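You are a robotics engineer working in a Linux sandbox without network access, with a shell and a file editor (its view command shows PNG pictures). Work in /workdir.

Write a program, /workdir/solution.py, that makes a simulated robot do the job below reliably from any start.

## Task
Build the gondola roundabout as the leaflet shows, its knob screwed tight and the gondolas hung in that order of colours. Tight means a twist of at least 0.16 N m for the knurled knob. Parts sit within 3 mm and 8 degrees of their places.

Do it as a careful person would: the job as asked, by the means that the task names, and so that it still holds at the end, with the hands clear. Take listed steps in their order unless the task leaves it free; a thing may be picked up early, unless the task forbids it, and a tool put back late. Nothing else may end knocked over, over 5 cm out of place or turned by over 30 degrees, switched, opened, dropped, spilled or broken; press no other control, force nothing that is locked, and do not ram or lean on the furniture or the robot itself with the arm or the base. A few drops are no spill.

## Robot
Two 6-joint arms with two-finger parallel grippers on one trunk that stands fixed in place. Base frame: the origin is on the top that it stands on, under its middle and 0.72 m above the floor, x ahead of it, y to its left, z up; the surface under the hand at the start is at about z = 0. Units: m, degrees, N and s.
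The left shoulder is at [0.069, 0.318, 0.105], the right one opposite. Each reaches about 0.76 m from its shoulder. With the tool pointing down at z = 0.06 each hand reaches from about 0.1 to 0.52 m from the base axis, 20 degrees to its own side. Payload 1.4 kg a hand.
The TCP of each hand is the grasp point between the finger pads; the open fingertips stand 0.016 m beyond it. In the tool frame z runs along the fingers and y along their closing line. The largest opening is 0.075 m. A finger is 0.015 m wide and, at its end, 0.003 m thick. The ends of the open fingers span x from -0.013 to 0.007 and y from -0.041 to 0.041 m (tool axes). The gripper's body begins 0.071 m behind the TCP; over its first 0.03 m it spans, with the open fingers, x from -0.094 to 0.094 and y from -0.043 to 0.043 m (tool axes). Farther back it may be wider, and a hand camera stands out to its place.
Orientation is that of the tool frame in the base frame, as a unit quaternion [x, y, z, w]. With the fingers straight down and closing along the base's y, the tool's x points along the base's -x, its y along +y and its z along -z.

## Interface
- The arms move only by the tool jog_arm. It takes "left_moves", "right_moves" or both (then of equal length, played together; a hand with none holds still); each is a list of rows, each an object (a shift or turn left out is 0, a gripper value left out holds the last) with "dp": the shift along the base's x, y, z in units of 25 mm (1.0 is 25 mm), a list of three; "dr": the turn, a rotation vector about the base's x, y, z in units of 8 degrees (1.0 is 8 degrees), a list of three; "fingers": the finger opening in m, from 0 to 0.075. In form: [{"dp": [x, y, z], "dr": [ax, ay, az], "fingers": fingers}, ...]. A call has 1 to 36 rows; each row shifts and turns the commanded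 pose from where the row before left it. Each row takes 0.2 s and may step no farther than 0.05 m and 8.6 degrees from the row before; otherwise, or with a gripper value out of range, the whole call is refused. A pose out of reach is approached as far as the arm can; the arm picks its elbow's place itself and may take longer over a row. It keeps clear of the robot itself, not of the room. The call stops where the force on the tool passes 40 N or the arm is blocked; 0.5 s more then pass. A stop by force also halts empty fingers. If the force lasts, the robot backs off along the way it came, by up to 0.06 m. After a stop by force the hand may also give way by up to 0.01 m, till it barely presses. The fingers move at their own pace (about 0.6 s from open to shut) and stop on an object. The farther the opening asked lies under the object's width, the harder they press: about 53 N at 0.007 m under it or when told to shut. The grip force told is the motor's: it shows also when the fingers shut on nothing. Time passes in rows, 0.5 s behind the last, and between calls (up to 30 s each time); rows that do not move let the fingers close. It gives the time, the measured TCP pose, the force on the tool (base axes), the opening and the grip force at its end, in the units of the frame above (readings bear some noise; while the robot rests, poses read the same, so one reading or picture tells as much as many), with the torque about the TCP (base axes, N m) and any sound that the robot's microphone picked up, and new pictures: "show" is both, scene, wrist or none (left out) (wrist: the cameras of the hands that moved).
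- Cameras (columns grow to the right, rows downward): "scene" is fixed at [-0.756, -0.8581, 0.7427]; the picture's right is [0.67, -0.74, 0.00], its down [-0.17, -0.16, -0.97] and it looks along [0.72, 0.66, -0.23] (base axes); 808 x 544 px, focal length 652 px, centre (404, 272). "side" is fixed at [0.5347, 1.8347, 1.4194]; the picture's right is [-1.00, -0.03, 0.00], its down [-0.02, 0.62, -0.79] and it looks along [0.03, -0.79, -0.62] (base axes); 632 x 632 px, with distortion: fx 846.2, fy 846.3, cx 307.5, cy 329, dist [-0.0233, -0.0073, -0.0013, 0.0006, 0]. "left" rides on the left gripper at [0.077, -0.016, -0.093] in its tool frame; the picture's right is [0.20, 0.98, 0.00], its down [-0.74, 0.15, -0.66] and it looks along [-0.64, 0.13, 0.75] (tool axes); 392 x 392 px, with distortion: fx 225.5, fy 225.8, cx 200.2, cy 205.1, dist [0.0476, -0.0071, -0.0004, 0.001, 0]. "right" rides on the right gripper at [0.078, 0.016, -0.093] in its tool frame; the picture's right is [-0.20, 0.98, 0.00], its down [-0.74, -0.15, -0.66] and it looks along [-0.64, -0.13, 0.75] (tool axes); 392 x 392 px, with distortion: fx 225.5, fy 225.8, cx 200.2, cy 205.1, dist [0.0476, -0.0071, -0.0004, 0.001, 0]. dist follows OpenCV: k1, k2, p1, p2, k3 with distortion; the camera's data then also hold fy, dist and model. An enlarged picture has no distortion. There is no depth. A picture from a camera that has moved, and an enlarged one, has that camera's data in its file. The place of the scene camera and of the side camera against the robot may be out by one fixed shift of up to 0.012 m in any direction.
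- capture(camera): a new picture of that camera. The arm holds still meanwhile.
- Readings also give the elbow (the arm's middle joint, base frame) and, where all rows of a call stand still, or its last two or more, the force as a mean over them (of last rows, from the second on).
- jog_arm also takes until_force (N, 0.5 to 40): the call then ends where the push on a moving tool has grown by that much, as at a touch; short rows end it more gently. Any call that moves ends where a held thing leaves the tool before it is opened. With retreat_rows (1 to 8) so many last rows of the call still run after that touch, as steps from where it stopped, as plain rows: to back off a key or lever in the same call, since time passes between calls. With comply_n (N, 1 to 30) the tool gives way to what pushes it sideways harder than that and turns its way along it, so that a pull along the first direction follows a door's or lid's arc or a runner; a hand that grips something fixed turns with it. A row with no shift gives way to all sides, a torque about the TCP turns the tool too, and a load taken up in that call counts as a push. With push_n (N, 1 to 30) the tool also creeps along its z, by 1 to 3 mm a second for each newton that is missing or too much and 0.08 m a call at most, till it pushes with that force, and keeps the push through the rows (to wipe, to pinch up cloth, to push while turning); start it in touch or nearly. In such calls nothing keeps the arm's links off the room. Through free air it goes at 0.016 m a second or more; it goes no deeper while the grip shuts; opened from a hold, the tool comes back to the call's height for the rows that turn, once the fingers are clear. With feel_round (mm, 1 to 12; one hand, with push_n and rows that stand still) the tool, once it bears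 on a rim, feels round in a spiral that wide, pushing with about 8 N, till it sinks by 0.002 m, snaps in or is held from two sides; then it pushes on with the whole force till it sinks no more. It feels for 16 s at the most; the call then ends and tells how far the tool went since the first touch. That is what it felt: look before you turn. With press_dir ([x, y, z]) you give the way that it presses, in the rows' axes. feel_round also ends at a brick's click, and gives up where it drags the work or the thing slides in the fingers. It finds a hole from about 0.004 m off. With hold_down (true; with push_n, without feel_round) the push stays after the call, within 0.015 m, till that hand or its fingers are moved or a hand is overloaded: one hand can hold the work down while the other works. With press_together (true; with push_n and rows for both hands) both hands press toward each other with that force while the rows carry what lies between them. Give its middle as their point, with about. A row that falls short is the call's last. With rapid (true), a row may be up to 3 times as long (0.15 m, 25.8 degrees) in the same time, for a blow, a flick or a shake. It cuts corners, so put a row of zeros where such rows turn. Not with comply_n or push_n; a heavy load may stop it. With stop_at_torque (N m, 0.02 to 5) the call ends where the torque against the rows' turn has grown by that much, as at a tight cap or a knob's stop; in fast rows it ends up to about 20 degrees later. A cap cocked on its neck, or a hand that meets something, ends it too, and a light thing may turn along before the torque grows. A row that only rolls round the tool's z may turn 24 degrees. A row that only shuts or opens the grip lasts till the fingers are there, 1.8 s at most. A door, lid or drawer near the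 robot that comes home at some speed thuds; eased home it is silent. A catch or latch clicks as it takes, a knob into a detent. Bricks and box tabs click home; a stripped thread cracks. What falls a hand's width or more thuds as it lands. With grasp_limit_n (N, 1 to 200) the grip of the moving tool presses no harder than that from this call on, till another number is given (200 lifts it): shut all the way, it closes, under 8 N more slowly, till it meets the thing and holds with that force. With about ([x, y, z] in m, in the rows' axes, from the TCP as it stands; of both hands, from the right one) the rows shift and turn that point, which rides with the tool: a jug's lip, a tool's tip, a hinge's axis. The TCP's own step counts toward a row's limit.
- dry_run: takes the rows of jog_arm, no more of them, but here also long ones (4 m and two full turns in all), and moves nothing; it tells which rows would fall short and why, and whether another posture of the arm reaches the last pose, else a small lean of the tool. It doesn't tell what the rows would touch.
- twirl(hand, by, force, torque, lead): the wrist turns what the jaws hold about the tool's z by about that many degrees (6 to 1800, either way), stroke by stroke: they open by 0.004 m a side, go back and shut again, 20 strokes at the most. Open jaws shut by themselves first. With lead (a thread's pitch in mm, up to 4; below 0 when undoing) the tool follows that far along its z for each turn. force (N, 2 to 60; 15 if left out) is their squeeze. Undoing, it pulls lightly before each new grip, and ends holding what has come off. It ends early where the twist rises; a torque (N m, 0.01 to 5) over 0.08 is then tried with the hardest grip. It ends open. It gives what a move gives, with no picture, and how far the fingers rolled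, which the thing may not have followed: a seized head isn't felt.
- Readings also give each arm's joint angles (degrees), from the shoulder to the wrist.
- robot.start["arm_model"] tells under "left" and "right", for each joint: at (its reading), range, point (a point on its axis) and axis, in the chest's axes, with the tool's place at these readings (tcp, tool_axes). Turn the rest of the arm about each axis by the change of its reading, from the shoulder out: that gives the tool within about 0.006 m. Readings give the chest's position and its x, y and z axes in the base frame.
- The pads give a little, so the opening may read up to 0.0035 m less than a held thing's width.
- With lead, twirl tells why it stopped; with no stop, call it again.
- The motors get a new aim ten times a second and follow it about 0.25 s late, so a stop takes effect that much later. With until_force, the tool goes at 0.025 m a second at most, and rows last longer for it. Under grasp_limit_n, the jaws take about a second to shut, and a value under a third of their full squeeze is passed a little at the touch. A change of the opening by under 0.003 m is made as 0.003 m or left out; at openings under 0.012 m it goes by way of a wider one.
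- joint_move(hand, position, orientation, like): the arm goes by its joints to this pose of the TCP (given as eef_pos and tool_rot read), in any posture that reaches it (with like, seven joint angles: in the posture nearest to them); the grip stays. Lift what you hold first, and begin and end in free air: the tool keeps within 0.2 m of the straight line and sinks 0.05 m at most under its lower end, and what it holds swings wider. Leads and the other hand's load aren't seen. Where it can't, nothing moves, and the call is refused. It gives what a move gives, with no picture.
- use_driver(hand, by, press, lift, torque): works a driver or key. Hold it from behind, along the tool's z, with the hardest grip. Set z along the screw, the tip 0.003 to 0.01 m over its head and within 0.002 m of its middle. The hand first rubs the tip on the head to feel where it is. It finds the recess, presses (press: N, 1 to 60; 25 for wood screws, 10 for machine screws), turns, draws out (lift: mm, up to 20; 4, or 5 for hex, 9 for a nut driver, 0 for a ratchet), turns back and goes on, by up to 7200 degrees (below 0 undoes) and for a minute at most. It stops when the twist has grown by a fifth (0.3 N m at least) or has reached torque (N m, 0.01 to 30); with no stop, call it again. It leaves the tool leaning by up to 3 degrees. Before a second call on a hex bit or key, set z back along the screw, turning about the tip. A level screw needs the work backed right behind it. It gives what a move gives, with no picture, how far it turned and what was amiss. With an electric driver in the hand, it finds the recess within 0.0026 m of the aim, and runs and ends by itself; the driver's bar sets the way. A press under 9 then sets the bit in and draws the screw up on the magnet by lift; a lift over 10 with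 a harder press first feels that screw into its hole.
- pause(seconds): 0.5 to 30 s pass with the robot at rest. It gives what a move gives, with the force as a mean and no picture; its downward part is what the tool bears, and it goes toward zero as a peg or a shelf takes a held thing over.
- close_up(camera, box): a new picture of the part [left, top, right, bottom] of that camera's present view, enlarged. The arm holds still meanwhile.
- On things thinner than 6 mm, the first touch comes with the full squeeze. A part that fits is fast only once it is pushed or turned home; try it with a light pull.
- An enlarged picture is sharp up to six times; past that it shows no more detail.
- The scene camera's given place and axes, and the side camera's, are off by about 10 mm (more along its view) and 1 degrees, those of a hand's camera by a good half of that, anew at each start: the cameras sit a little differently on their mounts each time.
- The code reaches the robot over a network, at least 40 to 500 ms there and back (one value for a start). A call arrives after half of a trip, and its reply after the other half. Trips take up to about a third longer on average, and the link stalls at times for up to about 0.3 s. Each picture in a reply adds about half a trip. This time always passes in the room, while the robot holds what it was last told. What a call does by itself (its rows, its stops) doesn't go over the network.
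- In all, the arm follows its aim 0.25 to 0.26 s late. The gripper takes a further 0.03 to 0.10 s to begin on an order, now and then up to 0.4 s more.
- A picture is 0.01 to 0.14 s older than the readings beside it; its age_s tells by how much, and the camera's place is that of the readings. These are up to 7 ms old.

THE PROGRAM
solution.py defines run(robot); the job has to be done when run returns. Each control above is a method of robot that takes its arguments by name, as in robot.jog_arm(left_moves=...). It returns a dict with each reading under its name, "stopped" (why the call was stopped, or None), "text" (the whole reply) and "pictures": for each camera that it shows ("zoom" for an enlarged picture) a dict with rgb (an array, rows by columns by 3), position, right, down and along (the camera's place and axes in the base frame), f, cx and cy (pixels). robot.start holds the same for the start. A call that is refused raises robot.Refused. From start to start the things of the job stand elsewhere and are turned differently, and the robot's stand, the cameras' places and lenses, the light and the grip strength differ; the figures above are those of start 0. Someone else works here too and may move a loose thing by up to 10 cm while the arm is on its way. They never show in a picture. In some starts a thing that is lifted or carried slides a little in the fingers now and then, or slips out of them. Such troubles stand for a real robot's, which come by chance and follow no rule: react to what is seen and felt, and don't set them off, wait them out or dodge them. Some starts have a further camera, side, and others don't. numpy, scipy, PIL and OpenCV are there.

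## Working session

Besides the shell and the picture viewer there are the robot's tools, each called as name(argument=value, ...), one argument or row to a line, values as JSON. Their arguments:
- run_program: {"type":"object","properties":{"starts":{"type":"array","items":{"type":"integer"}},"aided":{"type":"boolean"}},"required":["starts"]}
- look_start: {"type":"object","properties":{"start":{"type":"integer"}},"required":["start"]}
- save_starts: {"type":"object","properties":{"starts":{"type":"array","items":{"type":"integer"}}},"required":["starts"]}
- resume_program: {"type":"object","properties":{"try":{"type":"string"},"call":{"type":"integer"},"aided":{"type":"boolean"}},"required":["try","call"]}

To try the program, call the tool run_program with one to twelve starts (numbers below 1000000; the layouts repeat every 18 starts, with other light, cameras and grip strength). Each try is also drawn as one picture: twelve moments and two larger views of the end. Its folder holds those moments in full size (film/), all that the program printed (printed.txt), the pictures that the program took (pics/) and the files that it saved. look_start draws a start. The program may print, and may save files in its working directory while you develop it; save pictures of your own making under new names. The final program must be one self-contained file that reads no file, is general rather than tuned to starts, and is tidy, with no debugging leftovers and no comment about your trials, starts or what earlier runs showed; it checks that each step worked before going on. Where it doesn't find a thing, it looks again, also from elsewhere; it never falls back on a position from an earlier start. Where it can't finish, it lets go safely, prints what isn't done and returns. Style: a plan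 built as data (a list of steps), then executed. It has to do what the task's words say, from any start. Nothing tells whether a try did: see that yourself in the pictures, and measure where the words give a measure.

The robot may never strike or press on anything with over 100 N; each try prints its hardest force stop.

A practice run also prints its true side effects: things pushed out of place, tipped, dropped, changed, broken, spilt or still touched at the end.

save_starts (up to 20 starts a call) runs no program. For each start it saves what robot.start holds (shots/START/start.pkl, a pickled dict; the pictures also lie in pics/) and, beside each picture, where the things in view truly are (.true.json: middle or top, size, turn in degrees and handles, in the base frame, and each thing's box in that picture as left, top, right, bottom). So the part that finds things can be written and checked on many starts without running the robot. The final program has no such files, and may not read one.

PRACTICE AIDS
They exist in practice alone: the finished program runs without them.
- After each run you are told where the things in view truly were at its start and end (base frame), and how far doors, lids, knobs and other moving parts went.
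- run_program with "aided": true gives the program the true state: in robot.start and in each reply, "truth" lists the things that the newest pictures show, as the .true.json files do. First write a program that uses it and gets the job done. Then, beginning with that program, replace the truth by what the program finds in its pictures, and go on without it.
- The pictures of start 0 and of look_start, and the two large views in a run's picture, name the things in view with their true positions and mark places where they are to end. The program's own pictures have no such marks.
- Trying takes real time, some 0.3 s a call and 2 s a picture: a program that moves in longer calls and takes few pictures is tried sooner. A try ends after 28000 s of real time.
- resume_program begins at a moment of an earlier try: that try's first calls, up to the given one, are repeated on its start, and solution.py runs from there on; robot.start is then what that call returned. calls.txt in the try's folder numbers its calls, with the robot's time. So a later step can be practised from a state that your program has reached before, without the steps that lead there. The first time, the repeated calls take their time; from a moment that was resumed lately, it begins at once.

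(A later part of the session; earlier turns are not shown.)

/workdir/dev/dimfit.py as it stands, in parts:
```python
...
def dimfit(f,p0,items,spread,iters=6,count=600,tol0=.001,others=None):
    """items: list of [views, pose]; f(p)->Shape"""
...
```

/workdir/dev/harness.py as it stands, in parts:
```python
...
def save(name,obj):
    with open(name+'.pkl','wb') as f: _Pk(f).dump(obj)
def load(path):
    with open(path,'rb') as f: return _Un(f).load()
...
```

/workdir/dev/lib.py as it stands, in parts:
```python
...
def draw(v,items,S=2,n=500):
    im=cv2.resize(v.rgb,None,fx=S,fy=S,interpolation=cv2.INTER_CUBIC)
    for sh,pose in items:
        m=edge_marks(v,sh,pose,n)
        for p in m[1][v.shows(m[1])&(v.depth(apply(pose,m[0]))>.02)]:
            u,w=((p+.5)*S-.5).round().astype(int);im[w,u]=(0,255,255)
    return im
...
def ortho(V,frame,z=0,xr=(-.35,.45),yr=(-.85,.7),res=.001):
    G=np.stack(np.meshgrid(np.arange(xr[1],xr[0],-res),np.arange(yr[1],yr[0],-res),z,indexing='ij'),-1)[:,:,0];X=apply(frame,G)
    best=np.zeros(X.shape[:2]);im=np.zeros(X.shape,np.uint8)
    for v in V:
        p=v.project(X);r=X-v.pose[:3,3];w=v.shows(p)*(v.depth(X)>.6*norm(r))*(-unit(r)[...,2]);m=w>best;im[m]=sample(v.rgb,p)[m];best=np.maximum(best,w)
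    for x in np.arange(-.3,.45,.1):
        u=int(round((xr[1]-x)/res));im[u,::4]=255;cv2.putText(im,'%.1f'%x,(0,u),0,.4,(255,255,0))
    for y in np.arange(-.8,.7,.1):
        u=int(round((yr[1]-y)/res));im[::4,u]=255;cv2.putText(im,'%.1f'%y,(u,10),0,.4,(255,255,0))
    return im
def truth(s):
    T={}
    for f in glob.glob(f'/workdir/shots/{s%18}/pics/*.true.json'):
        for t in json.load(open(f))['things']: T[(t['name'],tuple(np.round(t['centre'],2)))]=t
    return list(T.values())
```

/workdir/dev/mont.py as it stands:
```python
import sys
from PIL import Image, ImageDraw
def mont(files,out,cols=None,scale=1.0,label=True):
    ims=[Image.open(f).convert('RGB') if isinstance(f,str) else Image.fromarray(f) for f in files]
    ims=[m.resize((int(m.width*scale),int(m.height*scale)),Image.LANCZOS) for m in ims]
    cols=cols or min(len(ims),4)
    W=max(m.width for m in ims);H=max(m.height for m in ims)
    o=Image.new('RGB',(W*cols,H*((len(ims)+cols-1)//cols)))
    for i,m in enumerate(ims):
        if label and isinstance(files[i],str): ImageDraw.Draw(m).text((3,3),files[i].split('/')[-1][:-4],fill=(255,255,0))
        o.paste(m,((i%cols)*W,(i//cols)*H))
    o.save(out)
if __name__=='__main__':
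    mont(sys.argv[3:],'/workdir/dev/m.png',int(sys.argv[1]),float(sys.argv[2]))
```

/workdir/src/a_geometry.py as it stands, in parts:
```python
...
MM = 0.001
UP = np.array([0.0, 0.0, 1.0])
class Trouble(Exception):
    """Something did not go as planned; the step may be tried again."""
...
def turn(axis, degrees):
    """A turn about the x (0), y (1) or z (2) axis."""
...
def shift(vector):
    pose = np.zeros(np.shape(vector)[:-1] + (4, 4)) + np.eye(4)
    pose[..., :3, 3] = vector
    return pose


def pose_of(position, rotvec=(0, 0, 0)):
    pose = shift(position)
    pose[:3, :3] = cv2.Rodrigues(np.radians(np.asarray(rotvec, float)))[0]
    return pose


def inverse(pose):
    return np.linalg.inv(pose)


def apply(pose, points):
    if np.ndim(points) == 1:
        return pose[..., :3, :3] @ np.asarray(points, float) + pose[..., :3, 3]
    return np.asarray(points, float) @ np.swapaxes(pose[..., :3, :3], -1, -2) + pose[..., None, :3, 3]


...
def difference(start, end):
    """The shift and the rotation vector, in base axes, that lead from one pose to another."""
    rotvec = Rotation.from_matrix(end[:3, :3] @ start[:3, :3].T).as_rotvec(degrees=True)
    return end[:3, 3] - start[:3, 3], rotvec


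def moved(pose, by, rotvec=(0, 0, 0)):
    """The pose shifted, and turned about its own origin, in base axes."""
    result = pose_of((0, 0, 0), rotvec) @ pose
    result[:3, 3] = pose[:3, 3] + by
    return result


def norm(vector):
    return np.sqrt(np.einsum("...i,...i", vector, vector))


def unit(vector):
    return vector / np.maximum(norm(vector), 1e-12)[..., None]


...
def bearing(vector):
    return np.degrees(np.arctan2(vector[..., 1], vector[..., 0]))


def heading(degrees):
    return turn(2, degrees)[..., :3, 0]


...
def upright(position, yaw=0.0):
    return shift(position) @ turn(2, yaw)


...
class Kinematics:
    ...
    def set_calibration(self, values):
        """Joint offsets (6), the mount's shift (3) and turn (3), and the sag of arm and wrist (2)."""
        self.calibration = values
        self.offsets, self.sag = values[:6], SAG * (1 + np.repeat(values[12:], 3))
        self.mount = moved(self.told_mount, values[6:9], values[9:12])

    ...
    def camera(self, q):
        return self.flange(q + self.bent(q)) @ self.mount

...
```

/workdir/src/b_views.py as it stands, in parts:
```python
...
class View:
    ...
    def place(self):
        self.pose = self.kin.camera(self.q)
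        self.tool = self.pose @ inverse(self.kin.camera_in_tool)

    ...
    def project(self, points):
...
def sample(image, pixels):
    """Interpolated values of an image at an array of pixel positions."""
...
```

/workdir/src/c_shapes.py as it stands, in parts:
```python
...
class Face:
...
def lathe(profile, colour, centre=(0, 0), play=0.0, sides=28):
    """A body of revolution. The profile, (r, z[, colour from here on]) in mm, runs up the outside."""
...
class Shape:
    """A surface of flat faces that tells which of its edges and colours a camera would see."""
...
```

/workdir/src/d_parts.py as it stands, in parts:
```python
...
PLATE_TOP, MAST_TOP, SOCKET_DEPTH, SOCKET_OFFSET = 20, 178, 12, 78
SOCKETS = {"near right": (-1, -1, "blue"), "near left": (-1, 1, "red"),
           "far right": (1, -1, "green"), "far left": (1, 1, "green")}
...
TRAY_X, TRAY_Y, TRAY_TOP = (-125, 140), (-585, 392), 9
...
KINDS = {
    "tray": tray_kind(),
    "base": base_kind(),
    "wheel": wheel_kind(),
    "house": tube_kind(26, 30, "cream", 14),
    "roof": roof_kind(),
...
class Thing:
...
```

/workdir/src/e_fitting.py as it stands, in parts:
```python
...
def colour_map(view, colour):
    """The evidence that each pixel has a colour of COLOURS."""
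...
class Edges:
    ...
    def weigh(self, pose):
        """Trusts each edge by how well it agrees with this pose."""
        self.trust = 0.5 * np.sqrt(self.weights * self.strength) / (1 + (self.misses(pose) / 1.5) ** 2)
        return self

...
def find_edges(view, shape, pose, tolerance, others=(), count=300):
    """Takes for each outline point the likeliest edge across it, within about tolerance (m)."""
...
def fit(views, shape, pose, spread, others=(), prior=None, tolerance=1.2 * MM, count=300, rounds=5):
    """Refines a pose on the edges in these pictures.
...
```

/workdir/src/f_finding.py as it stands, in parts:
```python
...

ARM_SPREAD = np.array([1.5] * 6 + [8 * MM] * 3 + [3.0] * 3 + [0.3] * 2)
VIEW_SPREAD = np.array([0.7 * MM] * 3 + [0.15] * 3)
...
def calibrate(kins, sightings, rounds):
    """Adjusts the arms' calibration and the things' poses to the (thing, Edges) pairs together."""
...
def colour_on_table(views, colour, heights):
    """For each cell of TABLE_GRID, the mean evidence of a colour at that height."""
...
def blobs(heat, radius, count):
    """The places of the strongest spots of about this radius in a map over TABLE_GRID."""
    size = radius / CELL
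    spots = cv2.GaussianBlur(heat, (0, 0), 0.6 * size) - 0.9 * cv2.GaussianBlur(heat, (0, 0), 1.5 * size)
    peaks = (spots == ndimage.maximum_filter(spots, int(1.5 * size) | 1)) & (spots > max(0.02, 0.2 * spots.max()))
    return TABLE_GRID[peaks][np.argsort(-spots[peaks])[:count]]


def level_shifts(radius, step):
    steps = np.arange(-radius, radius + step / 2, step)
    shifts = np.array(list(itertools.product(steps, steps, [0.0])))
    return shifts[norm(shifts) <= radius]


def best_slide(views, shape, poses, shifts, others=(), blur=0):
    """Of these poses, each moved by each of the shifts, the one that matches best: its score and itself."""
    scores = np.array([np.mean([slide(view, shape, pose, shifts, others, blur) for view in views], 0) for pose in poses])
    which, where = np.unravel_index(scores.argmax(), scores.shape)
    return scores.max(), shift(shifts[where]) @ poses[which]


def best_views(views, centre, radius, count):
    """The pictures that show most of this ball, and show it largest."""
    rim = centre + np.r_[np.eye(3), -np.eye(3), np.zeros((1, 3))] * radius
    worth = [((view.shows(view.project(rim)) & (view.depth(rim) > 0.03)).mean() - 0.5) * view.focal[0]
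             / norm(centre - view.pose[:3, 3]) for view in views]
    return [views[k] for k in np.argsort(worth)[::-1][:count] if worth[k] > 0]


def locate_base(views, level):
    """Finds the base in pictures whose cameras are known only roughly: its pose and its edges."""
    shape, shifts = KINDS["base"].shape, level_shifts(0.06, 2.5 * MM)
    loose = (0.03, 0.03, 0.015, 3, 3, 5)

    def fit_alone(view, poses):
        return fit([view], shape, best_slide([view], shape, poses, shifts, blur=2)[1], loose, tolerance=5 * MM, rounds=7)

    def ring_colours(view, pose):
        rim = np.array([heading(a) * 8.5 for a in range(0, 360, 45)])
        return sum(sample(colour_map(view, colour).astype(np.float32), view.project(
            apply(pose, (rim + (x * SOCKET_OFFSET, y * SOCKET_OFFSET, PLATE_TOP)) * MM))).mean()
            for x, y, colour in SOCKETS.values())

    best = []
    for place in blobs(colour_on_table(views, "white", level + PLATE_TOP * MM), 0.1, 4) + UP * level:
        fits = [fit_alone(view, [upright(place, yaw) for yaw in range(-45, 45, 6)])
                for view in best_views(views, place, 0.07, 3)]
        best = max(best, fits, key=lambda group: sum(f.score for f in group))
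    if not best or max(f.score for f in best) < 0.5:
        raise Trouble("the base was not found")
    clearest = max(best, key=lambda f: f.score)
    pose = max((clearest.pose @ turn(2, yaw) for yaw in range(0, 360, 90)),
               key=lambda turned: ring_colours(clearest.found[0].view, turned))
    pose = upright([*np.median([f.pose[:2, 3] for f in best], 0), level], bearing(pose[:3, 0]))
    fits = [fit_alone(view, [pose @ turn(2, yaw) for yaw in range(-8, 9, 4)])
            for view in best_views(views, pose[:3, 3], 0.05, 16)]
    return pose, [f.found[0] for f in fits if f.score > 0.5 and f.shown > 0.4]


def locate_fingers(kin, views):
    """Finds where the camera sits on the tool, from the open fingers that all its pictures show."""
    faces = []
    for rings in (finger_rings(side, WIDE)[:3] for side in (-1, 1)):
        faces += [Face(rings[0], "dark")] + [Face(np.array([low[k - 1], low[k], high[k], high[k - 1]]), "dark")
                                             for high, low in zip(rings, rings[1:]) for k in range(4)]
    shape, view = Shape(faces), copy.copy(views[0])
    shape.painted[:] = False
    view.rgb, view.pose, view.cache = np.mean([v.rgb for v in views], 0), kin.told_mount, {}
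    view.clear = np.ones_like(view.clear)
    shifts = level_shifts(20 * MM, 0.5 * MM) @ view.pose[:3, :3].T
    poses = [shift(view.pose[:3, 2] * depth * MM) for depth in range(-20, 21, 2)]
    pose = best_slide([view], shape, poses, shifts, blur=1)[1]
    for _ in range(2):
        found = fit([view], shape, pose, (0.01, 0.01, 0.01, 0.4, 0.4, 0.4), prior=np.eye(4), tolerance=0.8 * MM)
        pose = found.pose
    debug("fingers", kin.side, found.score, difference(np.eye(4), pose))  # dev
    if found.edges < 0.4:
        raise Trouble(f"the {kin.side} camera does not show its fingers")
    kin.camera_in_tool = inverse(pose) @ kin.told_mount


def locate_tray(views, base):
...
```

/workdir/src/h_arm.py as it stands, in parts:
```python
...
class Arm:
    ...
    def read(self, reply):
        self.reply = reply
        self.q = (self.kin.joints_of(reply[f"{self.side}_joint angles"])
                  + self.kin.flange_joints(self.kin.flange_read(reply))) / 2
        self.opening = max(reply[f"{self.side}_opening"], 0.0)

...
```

View /workdir/dev/m.png

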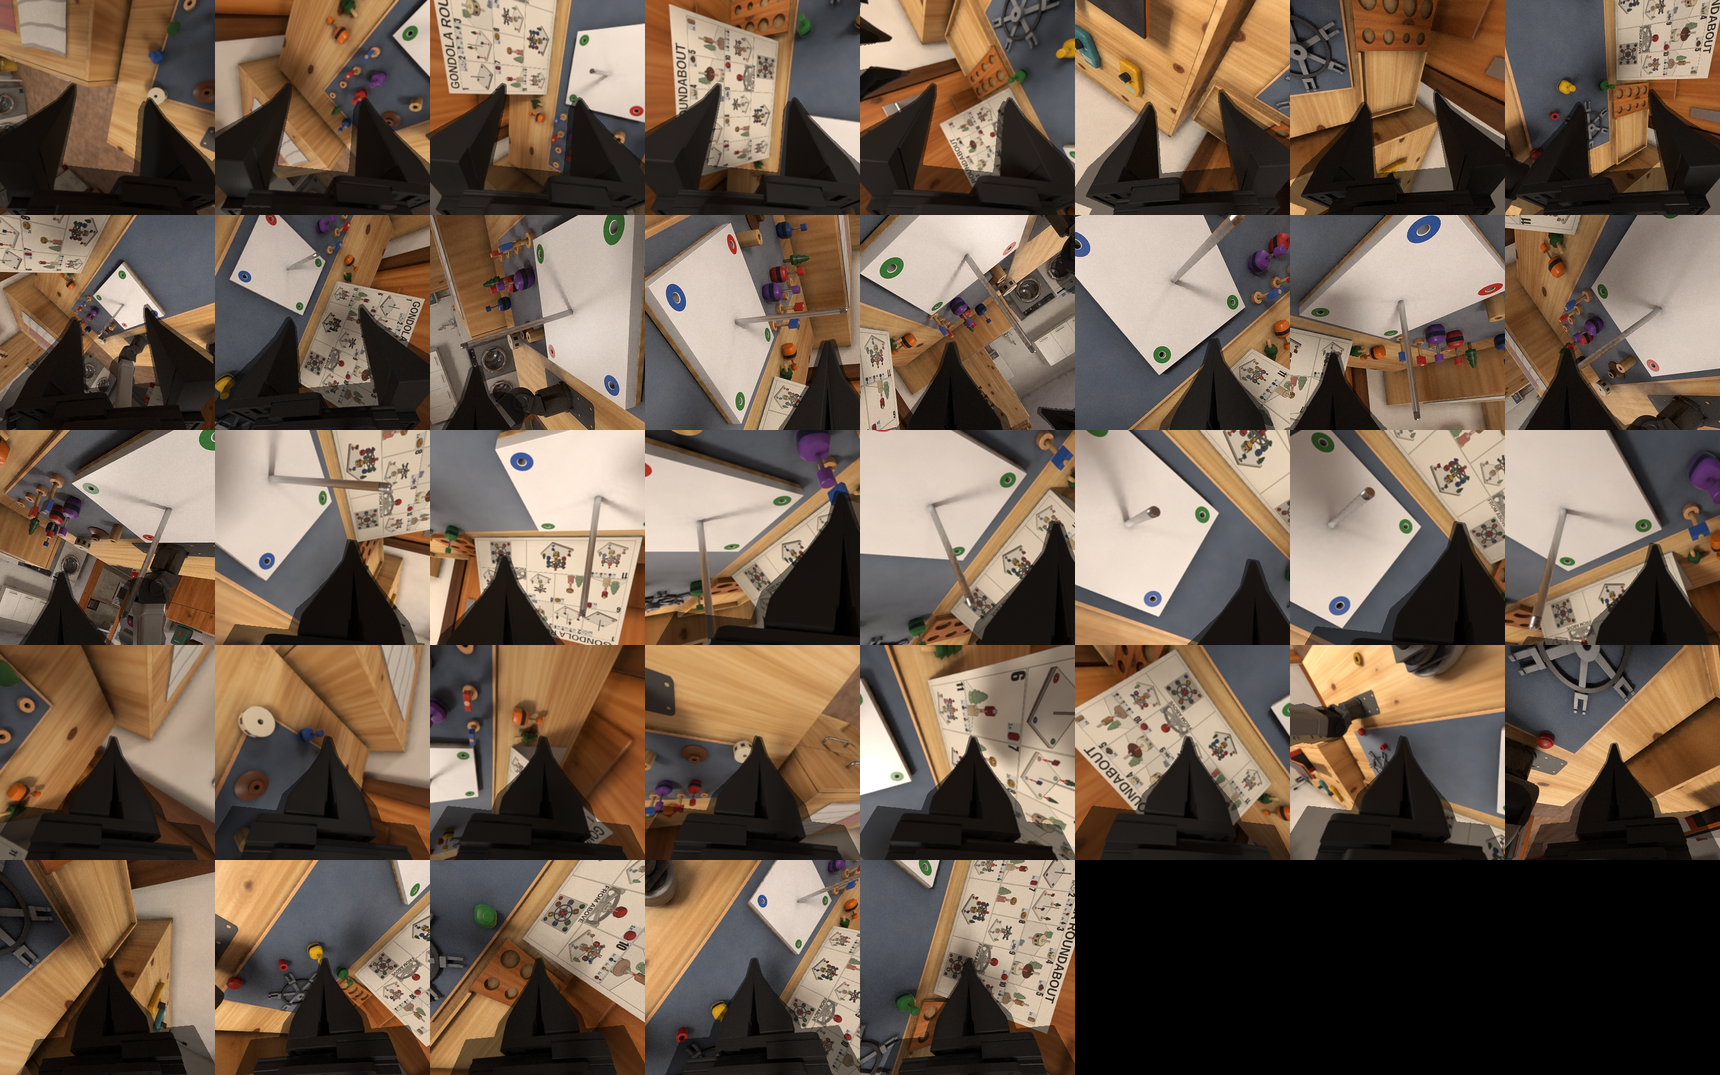

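```bash
cd /workdir/dev && cat >> lib.py <<'E'
TN={'roundabout base':'base','toy fir':'fir','red slalom flag':'red flag','blue slalom flag':'blue flag','station house':'house','station roof':'roof','long mast sleeve':'long sleeve','short mast sleeve':'short sleeve','bearing ring':'ring','lift wheel':'wheel'}
def true_things(s):
    out=[]
    for t in truth(s):
        n=TN.get(t['name'],t['name'])
        if n in KINDS and t['tilt']<2: out.append(Thing(n,KINDS[n],upright([*t['centre'][:2],t['foot_top_z'][0]],t['yaw']+(0 if n=='wheel' else 90))))
    return out
def cal_errors(V,s):
    E={'left':[],'right':[]};TT=true_things(s)
    for t in TT:
        if t.name in('base','wheel'):continue
        for v in best_views(V,t.middle,.03,6):
            sc,P=best_slide([v],t.kind.shape,[t.pose],level_shifts(.02,.001)@v.pose[:3,:3].T,[(o.kind.shape,o.pose) for o in TT if o is not t])
            if sc>.45:E[v.kin.side].append(norm(P[:3,3]-t.pose[:3,3])*1000)
    return {h:np.percentile(e,[50,90,100]).round(1).tolist() for h,e in E.items() if e}
E
cat > t11.py <<'E'
from dimfit import *
ims=[];items=[];oth=[]
for s in (0,5):
    S=load(f'/workdir/runs/014_start{s}/survey.pkl');V=S.views;base=S.room.base;tray=S.room.tray;K=[a.kin for a in S.arms]
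    for v in V:v.place()
    print(cal_errors(V,s));t=time.time()
    pose,found=locate_base(V,.009);print(len(found),time.time()-t)
    calibrate(K,[(base,e) for e in found],4)
    for tol in (.002,.0005):
        X=[(base,find_edges(v,base.kind.shape,base.pose,tol,count=500).weigh(base.pose)) for v in [e.view for e in found]];calibrate(K,[x for x in X if len(x[1].points)>50],2)
    for v in V:v.place()
    print(base.pose[:3,3],bearing(base.pose[:3,0]),cal_errors(V,s),time.time()-t)
    for k in K:print(k.calibration)
    ims.append(ortho(V,base.pose,xr=(-.35,.3),yr=(-.7,.55)))
mont(ims,'m.png',1,1)
E
python3 t11.py
```

```text
{'left': [6.4, 11.7, 19.2], 'right': [3.2, 4.2, 4.5]}
15 6.971333026885986
[0.31  0.348 0.009] -0.035209657451290025 {'left': [4.1, 5.1, 6.1], 'right': [14.1, 17.3, 17.5]} 8.943772077560425
[-0.482  0.385 -0.502  0.07   1.175  0.555  0.007  0.    -0.006  0.213  0.432  1.875 -0.263  0.008]
[-0.199  0.395 -0.595  0.013 -0.409 -0.788  0.001  0.     0.006 -0.164 -0.022 -3.223 -0.004  0.   ]Traceback (most recent call last):
  File "/workdir/dev/t11.py", line 14, in <module>
    ims.append(ortho(V,base.pose,xr=(-.35,.3),yr=(-.7,.55)))
               ~~~~~^^^^^^^^^^^^^^^^^^^^^^^^^^^^^^^^^^^^^^^
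  File "/workdir/dev/lib.py", line 43, in ortho
    u=int(round((yr[1]-y)/res));im[::4,u]=255;cv2.putText(im,'%.1f'%y,(u,10),0,.4,(255,255,0))
                                ~~^^^^^^^
IndexError: index 1350 is out of bounds for axis 1 with size 1250
```

View /workdir/dev/m.png

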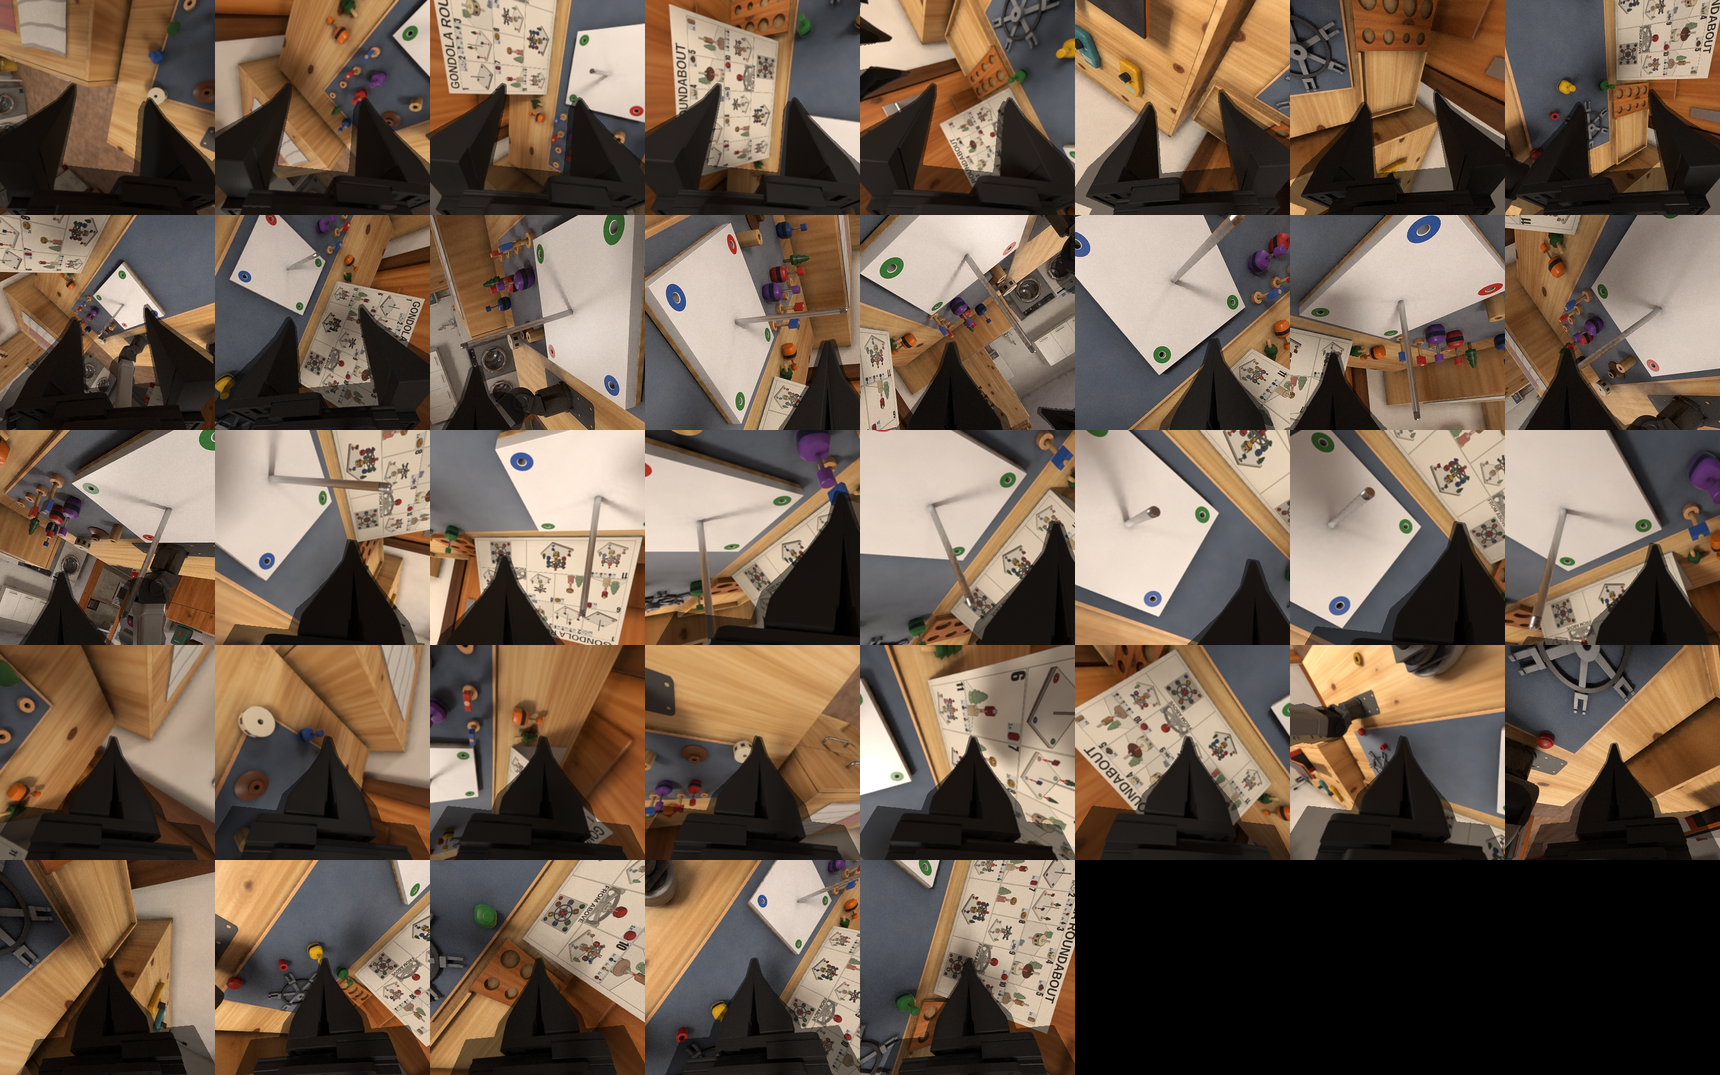

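```bash
cd /workdir && python3 - <<'E'
p='src/f_finding.py';s=open(p).read()
a=s.index('def locate_base');b=s.index('def locate_fingers')
s=s[:a]+'''def fit_alone(view, shape, poses, reach, others=()):
    """Fits a shape in one picture whose camera is known only roughly."""
    pose = best_slide([view], shape, poses, level_shifts(reach, reach / 24), others, blur=2)[1]
    return fit([view], shape, pose, (0.03, 0.03, 0.015, 3, 3, 5), others, tolerance=5 * MM, rounds=7)


def locate_base(views):
    shape, level = KINDS["base"].shape, TRAY_TOP * MM

    def ring_colours(view, pose):
        rim = heading(np.arange(0, 360, 45)) * 8.5
        return sum(sample(colour_map(view, colour).astype(np.float32), view.project(
            apply(pose, (rim + (x * SOCKET_OFFSET, y * SOCKET_OFFSET, PLATE_TOP)) * MM))).mean()
            for x, y, colour in SOCKETS.values())

    best = []
    for place in blobs(colour_on_table(views, "white", level + PLATE_TOP * MM), 0.1, 4) + UP * level:
        fits = [fit_alone(view, shape, upright(place, np.arange(-45, 45, 6)), 0.06)
                for view in best_views(views, place, 0.07, 3)]
        best = max(best, fits, key=lambda group: sum(f.score for f in group))
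    if not best or max(f.score for f in best) < 0.5:
        raise Trouble("the base was not found")
    clearest = max(best, key=lambda f: f.score * f.shown)
    pose = max(clearest.pose @ turn(2, np.arange(0, 360, 90)), key=lambda p: ring_colours(clearest.found[0].view, p))
    return upright([*np.median([f.pose[:2, 3] for f in best if f.score > 0.5], 0), level], bearing(pose[:3, 0]))


def sight_base(views, base):
    """The base's edges in each of the pictures that show it well."""
    fits = [fit_alone(view, base.kind.shape, base.pose @ turn(2, np.arange(-8, 9, 4)), 0.06)
            for view in best_views(views, base.pose[:3, 3], 0.05, len(views))]
    return [(base, f.found[0]) for f in fits if f.score > 0.5 and f.shown > 0.35]


'''+s[b:]
s=s.replace("[8 * MM] * 3","[4 * MM] * 3").replace("    kin.camera_in_tool = inverse(pose) @ kin.told_mount\n","    kin.camera_in_tool = inverse(pose) @ kin.told_mount\n    kin.set_calibration(kin.calibration)\n")
open(p,'w').write(s)
p='src/a_geometry.py';s=open(p).read()
s=s.replace("self.mount = moved(self.told_mount,","self.mount = moved(self.camera_in_tool,")
open(p,'w').write(s)
p='dev/lib.py';s=open(p).read()
s=s.replace("np.arange(-.3,.45,.1)","np.arange(np.ceil(xr[0]*10+.01)/10,xr[1],.1)").replace("np.arange(-.8,.7,.1)","np.arange(np.ceil(yr[0]*10+.01)/10,yr[1],.1)")
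open(p,'w').write(s)
E
cd dev; cat > t11.py <<'E'
from dimfit import *
ims=[];items=[];oth=[]
for s in (0,5):
    S=load(f'/workdir/runs/014_start{s}/survey.pkl');V=S.views;base=S.room.base;tray=S.room.tray;K=[a.kin for a in S.arms]
    for k in K:k.set_calibration(np.zeros(14))
    for v in V:v.place()
    t=time.time()
    found=sight_base([v for v in V if v.dist is not None],base);print(len(found),time.time()-t)
    calibrate(K,found,4)
    for tol in (.002,.0005):
        X=[(base,find_edges(v,base.kind.shape,base.pose,tol,count=500).weigh(base.pose)) for v in [e.view for _,e in found]];calibrate(K,[x for x in X if len(x[1].points)>50],2)
    print(np.std([np.concatenate(difference(e.view.pose,e.view.kin.camera(e.view.q))) for _,e in found],0)*[1e3,1e3,1e3,1,1,1])
    for v in V:v.place()
    print(base.pose[:3,3],bearing(base.pose[:3,0]),cal_errors(V,s),time.time()-t)
    for k in K:print(k.calibration)
    ims.append(ortho(V,base.pose,xr=(-.35,.3),yr=(-.7,.55)));save(f'cal{s}',S)
mont(ims,'m.png',1,1)
E
python3 t11.py
```

```text
17 2.7140908241271973
[0.266 0.338 0.323 0.097 0.143 0.074]
[0.31  0.344 0.009] -0.6965415752213836 {'left': [4.7, 8.5, 13.5], 'right': [2.2, 3.3, 5.0]} 6.167547941207886
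[-1.181  0.054 -0.39   0.167  1.197  1.036 -0.     0.002 -0.001 -0.095  0.136  1.201 -0.231 -0.074]
[-0.055  0.352 -0.025 -0.723  0.065 -1.309 -0.003 -0.004 -0.002  0.082  0.02  -1.538 -0.265 -0.071]
6 2.1979105472564697
[0.513 0.861 0.482 0.157 0.102 0.024]
[0.268 0.203 0.009] 2.5581749210773244 {'left': [11.1, 16.6, 17.0], 'right': [10.2, 17.8, 19.1]} 4.107170581817627
[ 2.357 -2.188 -0.589 -1.467  1.938 -0.213 -0.001 -0.     0.001 -0.438  0.696 -0.21  -0.116 -0.01 ]
[ 0.3   -0.096 -2.567 -1.537  1.606  0.08  -0.007  0.001  0.01   0.628  0.299 -2.121 -0.026  0.012]
```

View /workdir/dev/m.png

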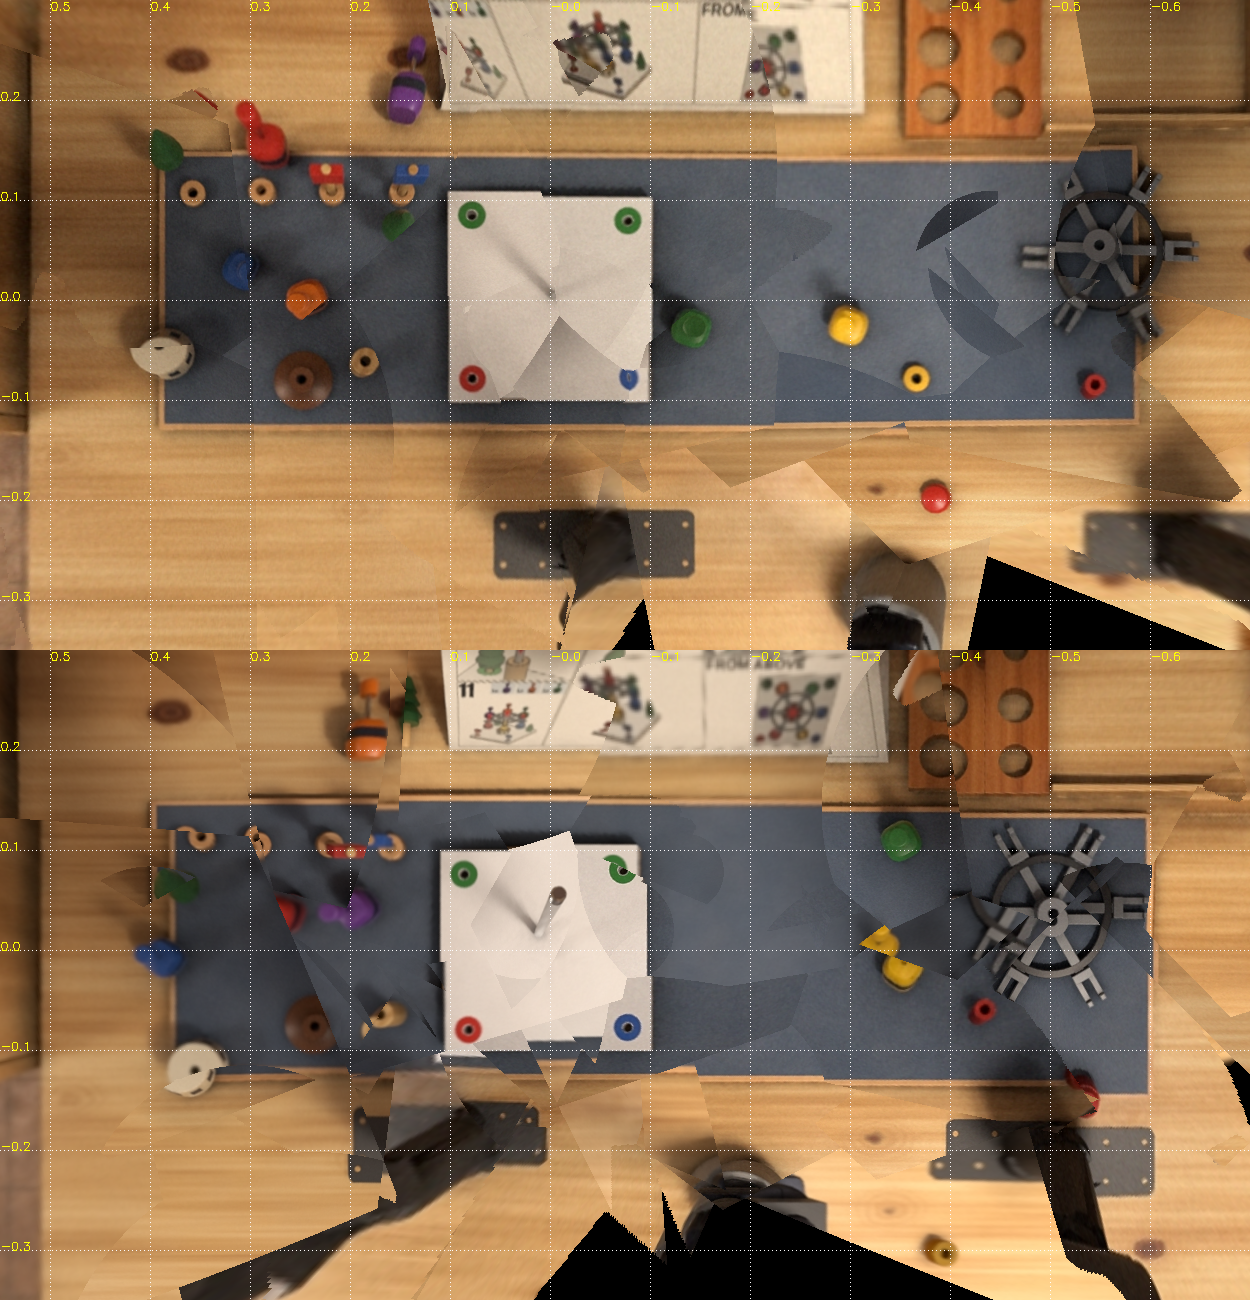

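```bash
cd /workdir/dev; cat > t11.py <<'E'
from dimfit import *
ims=[]
for s in (5,):
    S=load(f'/workdir/runs/014_start{s}/survey.pkl');V=[v for v in S.views if v.dist is not None];base=S.room.base;K=[a.kin for a in S.arms]
    for k in K:k.set_calibration(np.zeros(14))
    for v in V:v.place()
    print(base.pose)
    for view in best_views(V, base.pose[:3, 3], 0.05, 12):
        f=fit_alone(view, base.kind.shape, base.pose @ turn(2, np.arange(-8, 9, 4)), 0.06);print(view.kin.side,round(f.edges,2),round(f.colour,2),f.shown,difference(base.pose,f.pose));ims.append(draw(view,[(base.kind.shape,f.pose)],1))
mont(ims,'m.png',4,1)
E
python3 t11.py
```

```text
[[ 1.     0.002  0.     0.266]
 [-0.002  1.     0.     0.187]
 [-0.    -0.     1.     0.009]
 [ 0.     0.     0.     1.   ]]
left 0.49 0.93 0.7833333333333333 (array([ 0.004,  0.02 , -0.009]), array([ 1.987,  0.199, -3.348]))
right 0.37 0.84 0.9 (array([ 0.001, -0.06 ,  0.006]), array([-4.813,  1.603,  0.073]))
right 0.61 1.0 0.87 (array([-0.013, -0.005, -0.006]), array([-0.343,  4.479,  0.035]))
left 0.42 0.94 0.9333333333333333 (array([-0.006,  0.001, -0.004]), array([ 0.432, -1.95 ,  1.063]))
left 0.47 0.94 0.67 (array([-0.026,  0.03 , -0.003]), array([ 3.371, -2.182, -2.709]))
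right 0.61 0.93 0.6933333333333334 (array([ 0.001, -0.031, -0.015]), array([-0.643,  2.27 ,  0.398]))
right 0.54 0.96 0.6866666666666666 (array([ 0.016, -0.029,  0.001]), array([-4.955,  2.179,  0.569]))
right 0.43 0.91 0.92 (array([-0.019, -0.052, -0.004]), array([-3.312,  0.433,  3.858]))
left 0.49 0.88 0.9966666666666667 (array([-0.002,  0.027, -0.011]), array([ 1.665,  0.063, -1.634]))
right 0.27 1.0 0.8833333333333333 (array([ 0.014, -0.058, -0.001]), array([-2.766,  1.92 ,  6.848]))
left 0.41 0.93 0.9366666666666666 (array([-0.009,  0.023, -0.009]), array([ 3.341,  3.133, -0.672]))
left 0.43 0.89 0.9266666666666666 (array([-0.005, -0.019,  0.006]), array([-0.383,  2.532,  7.311]))
```

View /workdir/dev/m.png

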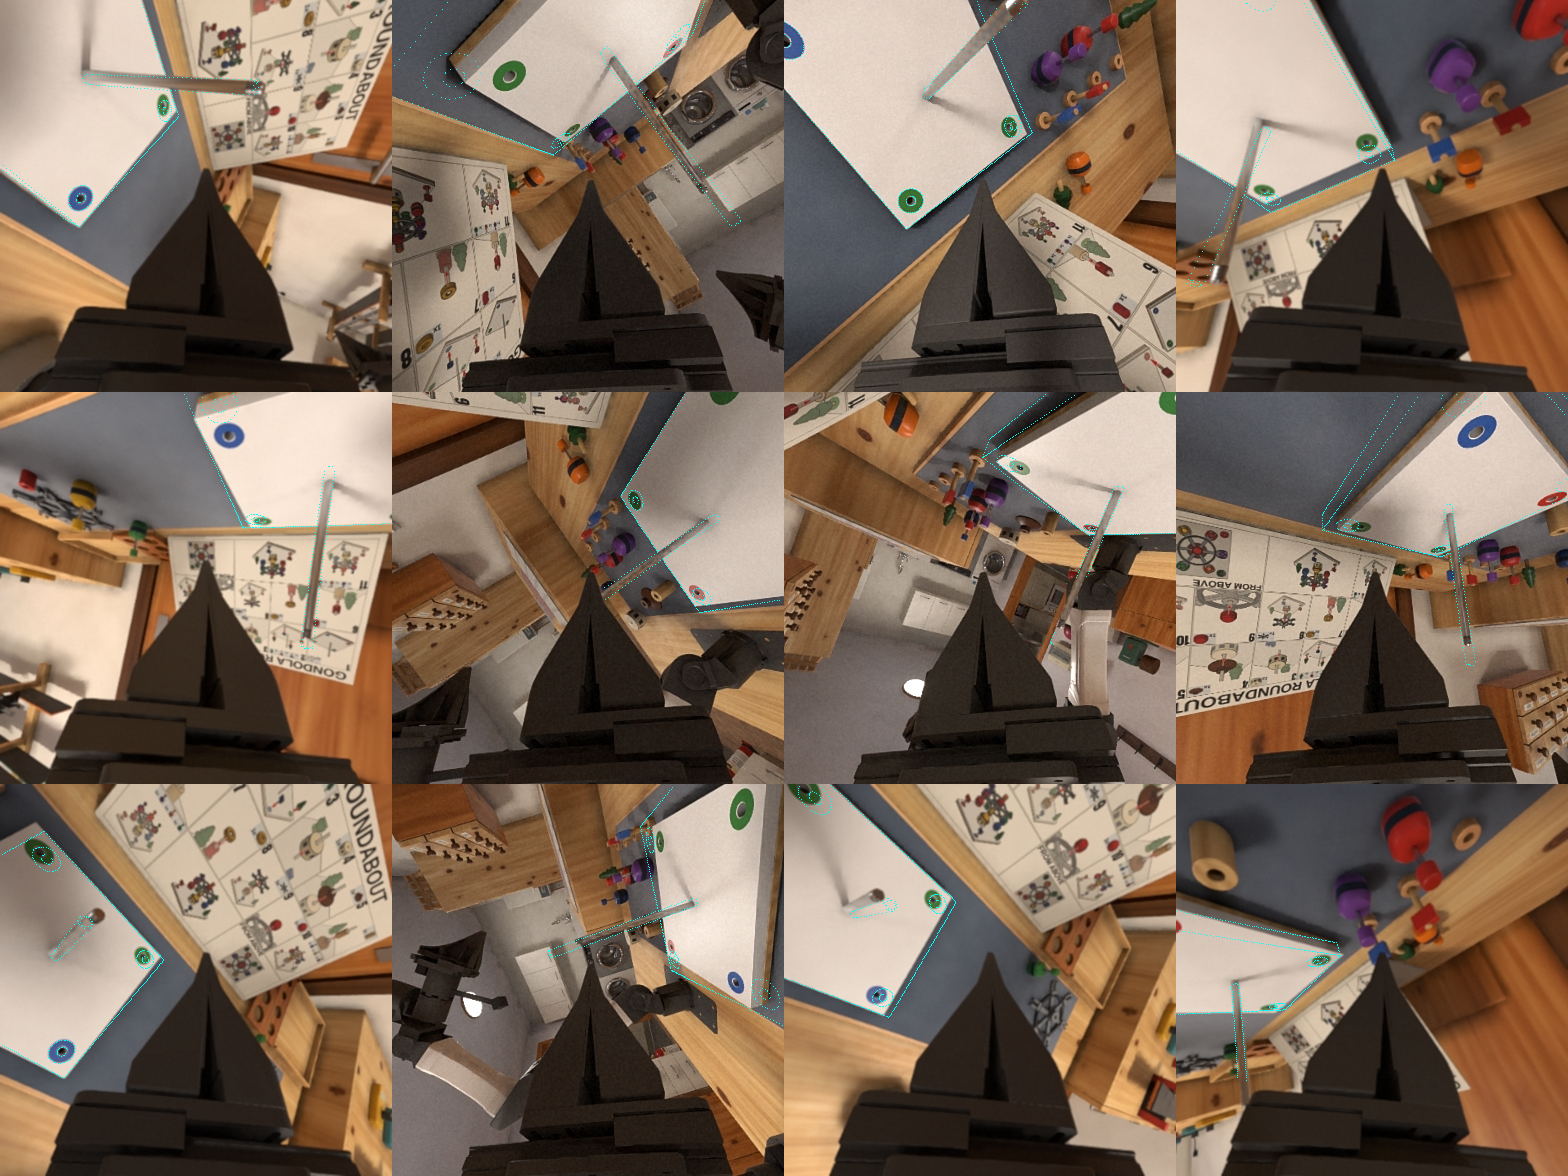

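```bash
cd /workdir && python3 - <<'E'
p='src/f_finding.py';s=open(p).read()
a=s.index('def fit_alone');b=s.index('def locate_base')
s=s[:a]+'''def fit_alone(view, shape, poses, others=()):
    """Fits a large shape in one picture whose camera may be some degrees off."""
    eye, pose = view.pose[:3, 3], poses[0]
    for degrees in (10, 3):
        ray = apply(pose, shape.middle) - eye
        reach = math.radians(degrees) * norm(ray)
        slid = best_slide([view], shape, poses, level_shifts(reach, reach / 24) @ view.pose[:3, :3].T, others, blur=3)[1]
        by = slid[:3, 3] - pose[:3, 3]
        swivel = pose_of(eye, np.degrees(np.cross(unit(ray), unit(ray + by)))) @ shift(-eye)
        found = fit([view], shape, swivel @ shift(-by) @ slid, (0.02, 0.02, 0.02, 2, 2, 4), others, tolerance=6 * MM, rounds=7)
        pose = found.pose
        poses = pose @ turn(2, [-3, 0, 3])
        if found.edges > 0.7:
            break
    return found


'''+s[b:]
s=s.replace("np.arange(-45, 45, 6)), 0.06)","np.arange(-45, 45, 6)))").replace("np.arange(-8, 9, 4)), 0.06)","np.arange(-8, 9, 4)))")
open(p,'w').write(s)
E
cd dev; sed -i 's/np.arange(-8, 9, 4)), 0.06)/np.arange(-8, 9, 4)))/; s/0.05, 12)/0.05, 30)/' t11.py; python3 t11.py
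```

```text
[[ 1.     0.002  0.     0.266]
 [-0.002  1.     0.     0.187]
 [-0.    -0.     1.     0.009]
 [ 0.     0.     0.     1.   ]]
left 0.84 0.95 0.77 (array([ 0.001,  0.026, -0.004]), array([ 4.365,  1.299, -1.241]))
right 0.85 0.93 0.9733333333333334 (array([-0.013, -0.008, -0.016]), array([-4.413,  3.769,  0.098]))
right 0.95 1.0 0.8966666666666666 (array([-0.013, -0.006, -0.012]), array([-3.933,  3.67 ,  0.001]))
left 0.74 0.97 0.8966666666666666 (array([-0.017,  0.   , -0.006]), array([-0.986,  4.539, -0.22 ]))
left 0.91 0.98 0.7766666666666666 (array([-0.002,  0.03 , -0.009]), array([ 4.048,  1.446, -0.928]))
right 0.92 0.92 0.7433333333333333 (array([ 0.002, -0.017, -0.02 ]), array([-4.305,  0.998, -1.26 ]))
right 0.88 0.93 0.7466666666666667 (array([-0.011, -0.009, -0.014]), array([-4.47 ,  3.484, -0.672]))
right 0.84 0.88 1.2333333333333334 (array([ 0.003, -0.016, -0.022]), array([-3.943,  1.008, -0.667]))
left 0.89 0.9 0.99 (array([-0.004,  0.032, -0.003]), array([ 3.965,  2.886, -0.082]))
right 0.86 0.9 1.27 (array([-0.003, -0.005, -0.03 ]), array([-3.632,  3.652, -0.995]))
left 0.88 0.95 0.88 (array([-0.009,  0.032, -0.008]), array([ 4.612,  2.816, -0.43 ]))
left 0.79 0.86 0.9333333333333333 (array([-0.007, -0.015,  0.003]), array([-3.586,  1.413,  0.764]))
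left 0.78 1.0 0.9566666666666667 (array([-0.024,  0.011, -0.015]), array([ 0.535,  5.06 , -0.888]))
right 0.79 0.88 1.39 (array([-0.003,  0.003, -0.031]), array([-2.443,  4.656, -0.696]))
left 0.94 1.0 0.9066666666666666 (array([-0.018, -0.007, -0.004]), array([-1.906,  3.227, -0.418]))
right 0.7 0.92 1.0866666666666667 (array([-0.006, -0.007, -0.035]), array([-3.453,  3.308, -0.45 ]))
right 0.91 0.95 1.2933333333333332 (array([-0.013, -0.016, -0.025]), array([-3.292,  2.921, -0.476]))
right 0.73 0.91 1.27 (array([-0.006, -0.022, -0.028]), array([-4.222,  2.304, -0.731]))
left 0.84 0.96 0.62 (array([-0.024, -0.01 ,  0.007]), array([-3.62 ,  4.551, -0.878]))
```

```bash
cd /workdir/dev; cat > t11.py <<'E'
from dimfit import *
items=[];oth=[]
for s in (0,5):
    S=load(f'/workdir/runs/014_start{s}/survey.pkl');V=S.views;base=S.room.base;tray=S.room.tray;K=[a.kin for a in S.arms]
    for k in K:k.set_calibration(np.zeros(14))
    for v in V:v.place()
    t=time.time()
    found=sight_base([v for v in V if v.dist is not None],base);print(len(found),time.time()-t)
    calibrate(K,found,4)
    for tol in (.001,.0003):
        X=[(base,find_edges(v,base.kind.shape,base.pose,tol,count=500).weigh(base.pose)) for v in [e.view for _,e in found]];calibrate(K,[x for x in X if len(x[1].points)>50],2)
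    print(np.std([np.concatenate(difference(e.view.pose,e.view.kin.camera(e.view.q))) for _,e in found],0)*[1e3,1e3,1e3,1,1,1])
    for v in V:v.place()
    print(base.pose[:3,3],bearing(base.pose[:3,0]),cal_errors(V,s),time.time()-t)
    for k in K:print(k.calibration)
    save(f'cal{s}',S);items.append([V,upright(base.pose[:3,3],bearing(base.pose[:3,0]))]);oth.append([(t.kind.shape,t.pose) for t in true_things(s)])
def f(p):
    x0,x1,y0,y1=p[:4];faces=[Face(np.array([(x0,y0,p[9]),(x1,y0,p[9]),(x1,y1,p[9]),(x0,y1,p[9])])*MM,'felt')]
    for k in range(4): faces += lathe([(p[7], 0), (p[7], p[8]), (p[10], p[8])], "wood", (p[4],p[5]+k*p[6]), sides=20)
    return Shape(faces)
for it,o in zip(items,oth):
    p=dimfit(f,[-120,135,-580,387,105,151,68,12,11,0,5],[it],(.0001,.0001,.0001,.01,.01,.5),others=[o],tol0=.004,iters=6,count=1000)
mont([draw(v,[(f(p),it[1])],1,1500) for v in it[0][-13:-1]],'m.png',4,1)
E
python3 t11.py
```

```text
17 3.618624448776245
[0.315 0.332 0.448 0.078 0.119 0.098]
[0.309 0.35  0.009] 0.139760962124809 {'left': [5.2, 7.5, 8.6], 'right': [3.6, 5.1, 6.4]} 8.301356792449951
[-0.089  0.336 -0.304 -0.02   1.295  1.191  0.001  0.003 -0.002 -0.081  0.118  1.492 -0.322  0.182]
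[ 0.335  0.469 -0.279 -1.082 -0.132 -1.199  0.    -0.002  0.003  0.308 -0.409 -1.982 -0.216  0.084]
19 2.66325306892395
[0.868 0.867 0.594 0.109 0.115 0.171]
[0.274 0.199 0.009] 0.3024038862424326 {'left': [11.4, 19.1, 19.6], 'right': [14.6, 18.2, 18.7]} 5.515237331390381
[ 0.645 -0.843  0.03  -3.369  1.128  0.051 -0.001  0.    -0.001 -0.343  0.246  0.005 -0.068 -0.197]
[-0.678 -0.196 -0.325 -3.899  1.815 -0.425  0.    -0.001  0.001  0.17  -0.286 -0.616 -0.291  0.118]
p [-124.96, 141.49, -586.89, 384.78, 104.74, 151.03, 68.12, 11.62, 8.69, -1.66, 5.68] sd [0.11, 0.12, 0.23, 0.14, 0.14, 0.16, 0.07, 0.07, 0.13, 0.11, 0.13] res px 0.73 1
p [-124.17, 143.22, -585.74, 386.2, 105.3, 151.89, 68.09, 11.67, 8.67, -1.72, 5.93] sd [0.11, 0.12, 0.22, 0.22, 0.14, 0.16, 0.09, 0.07, 0.14, 0.11, 0.13] res px 0.76 1
```

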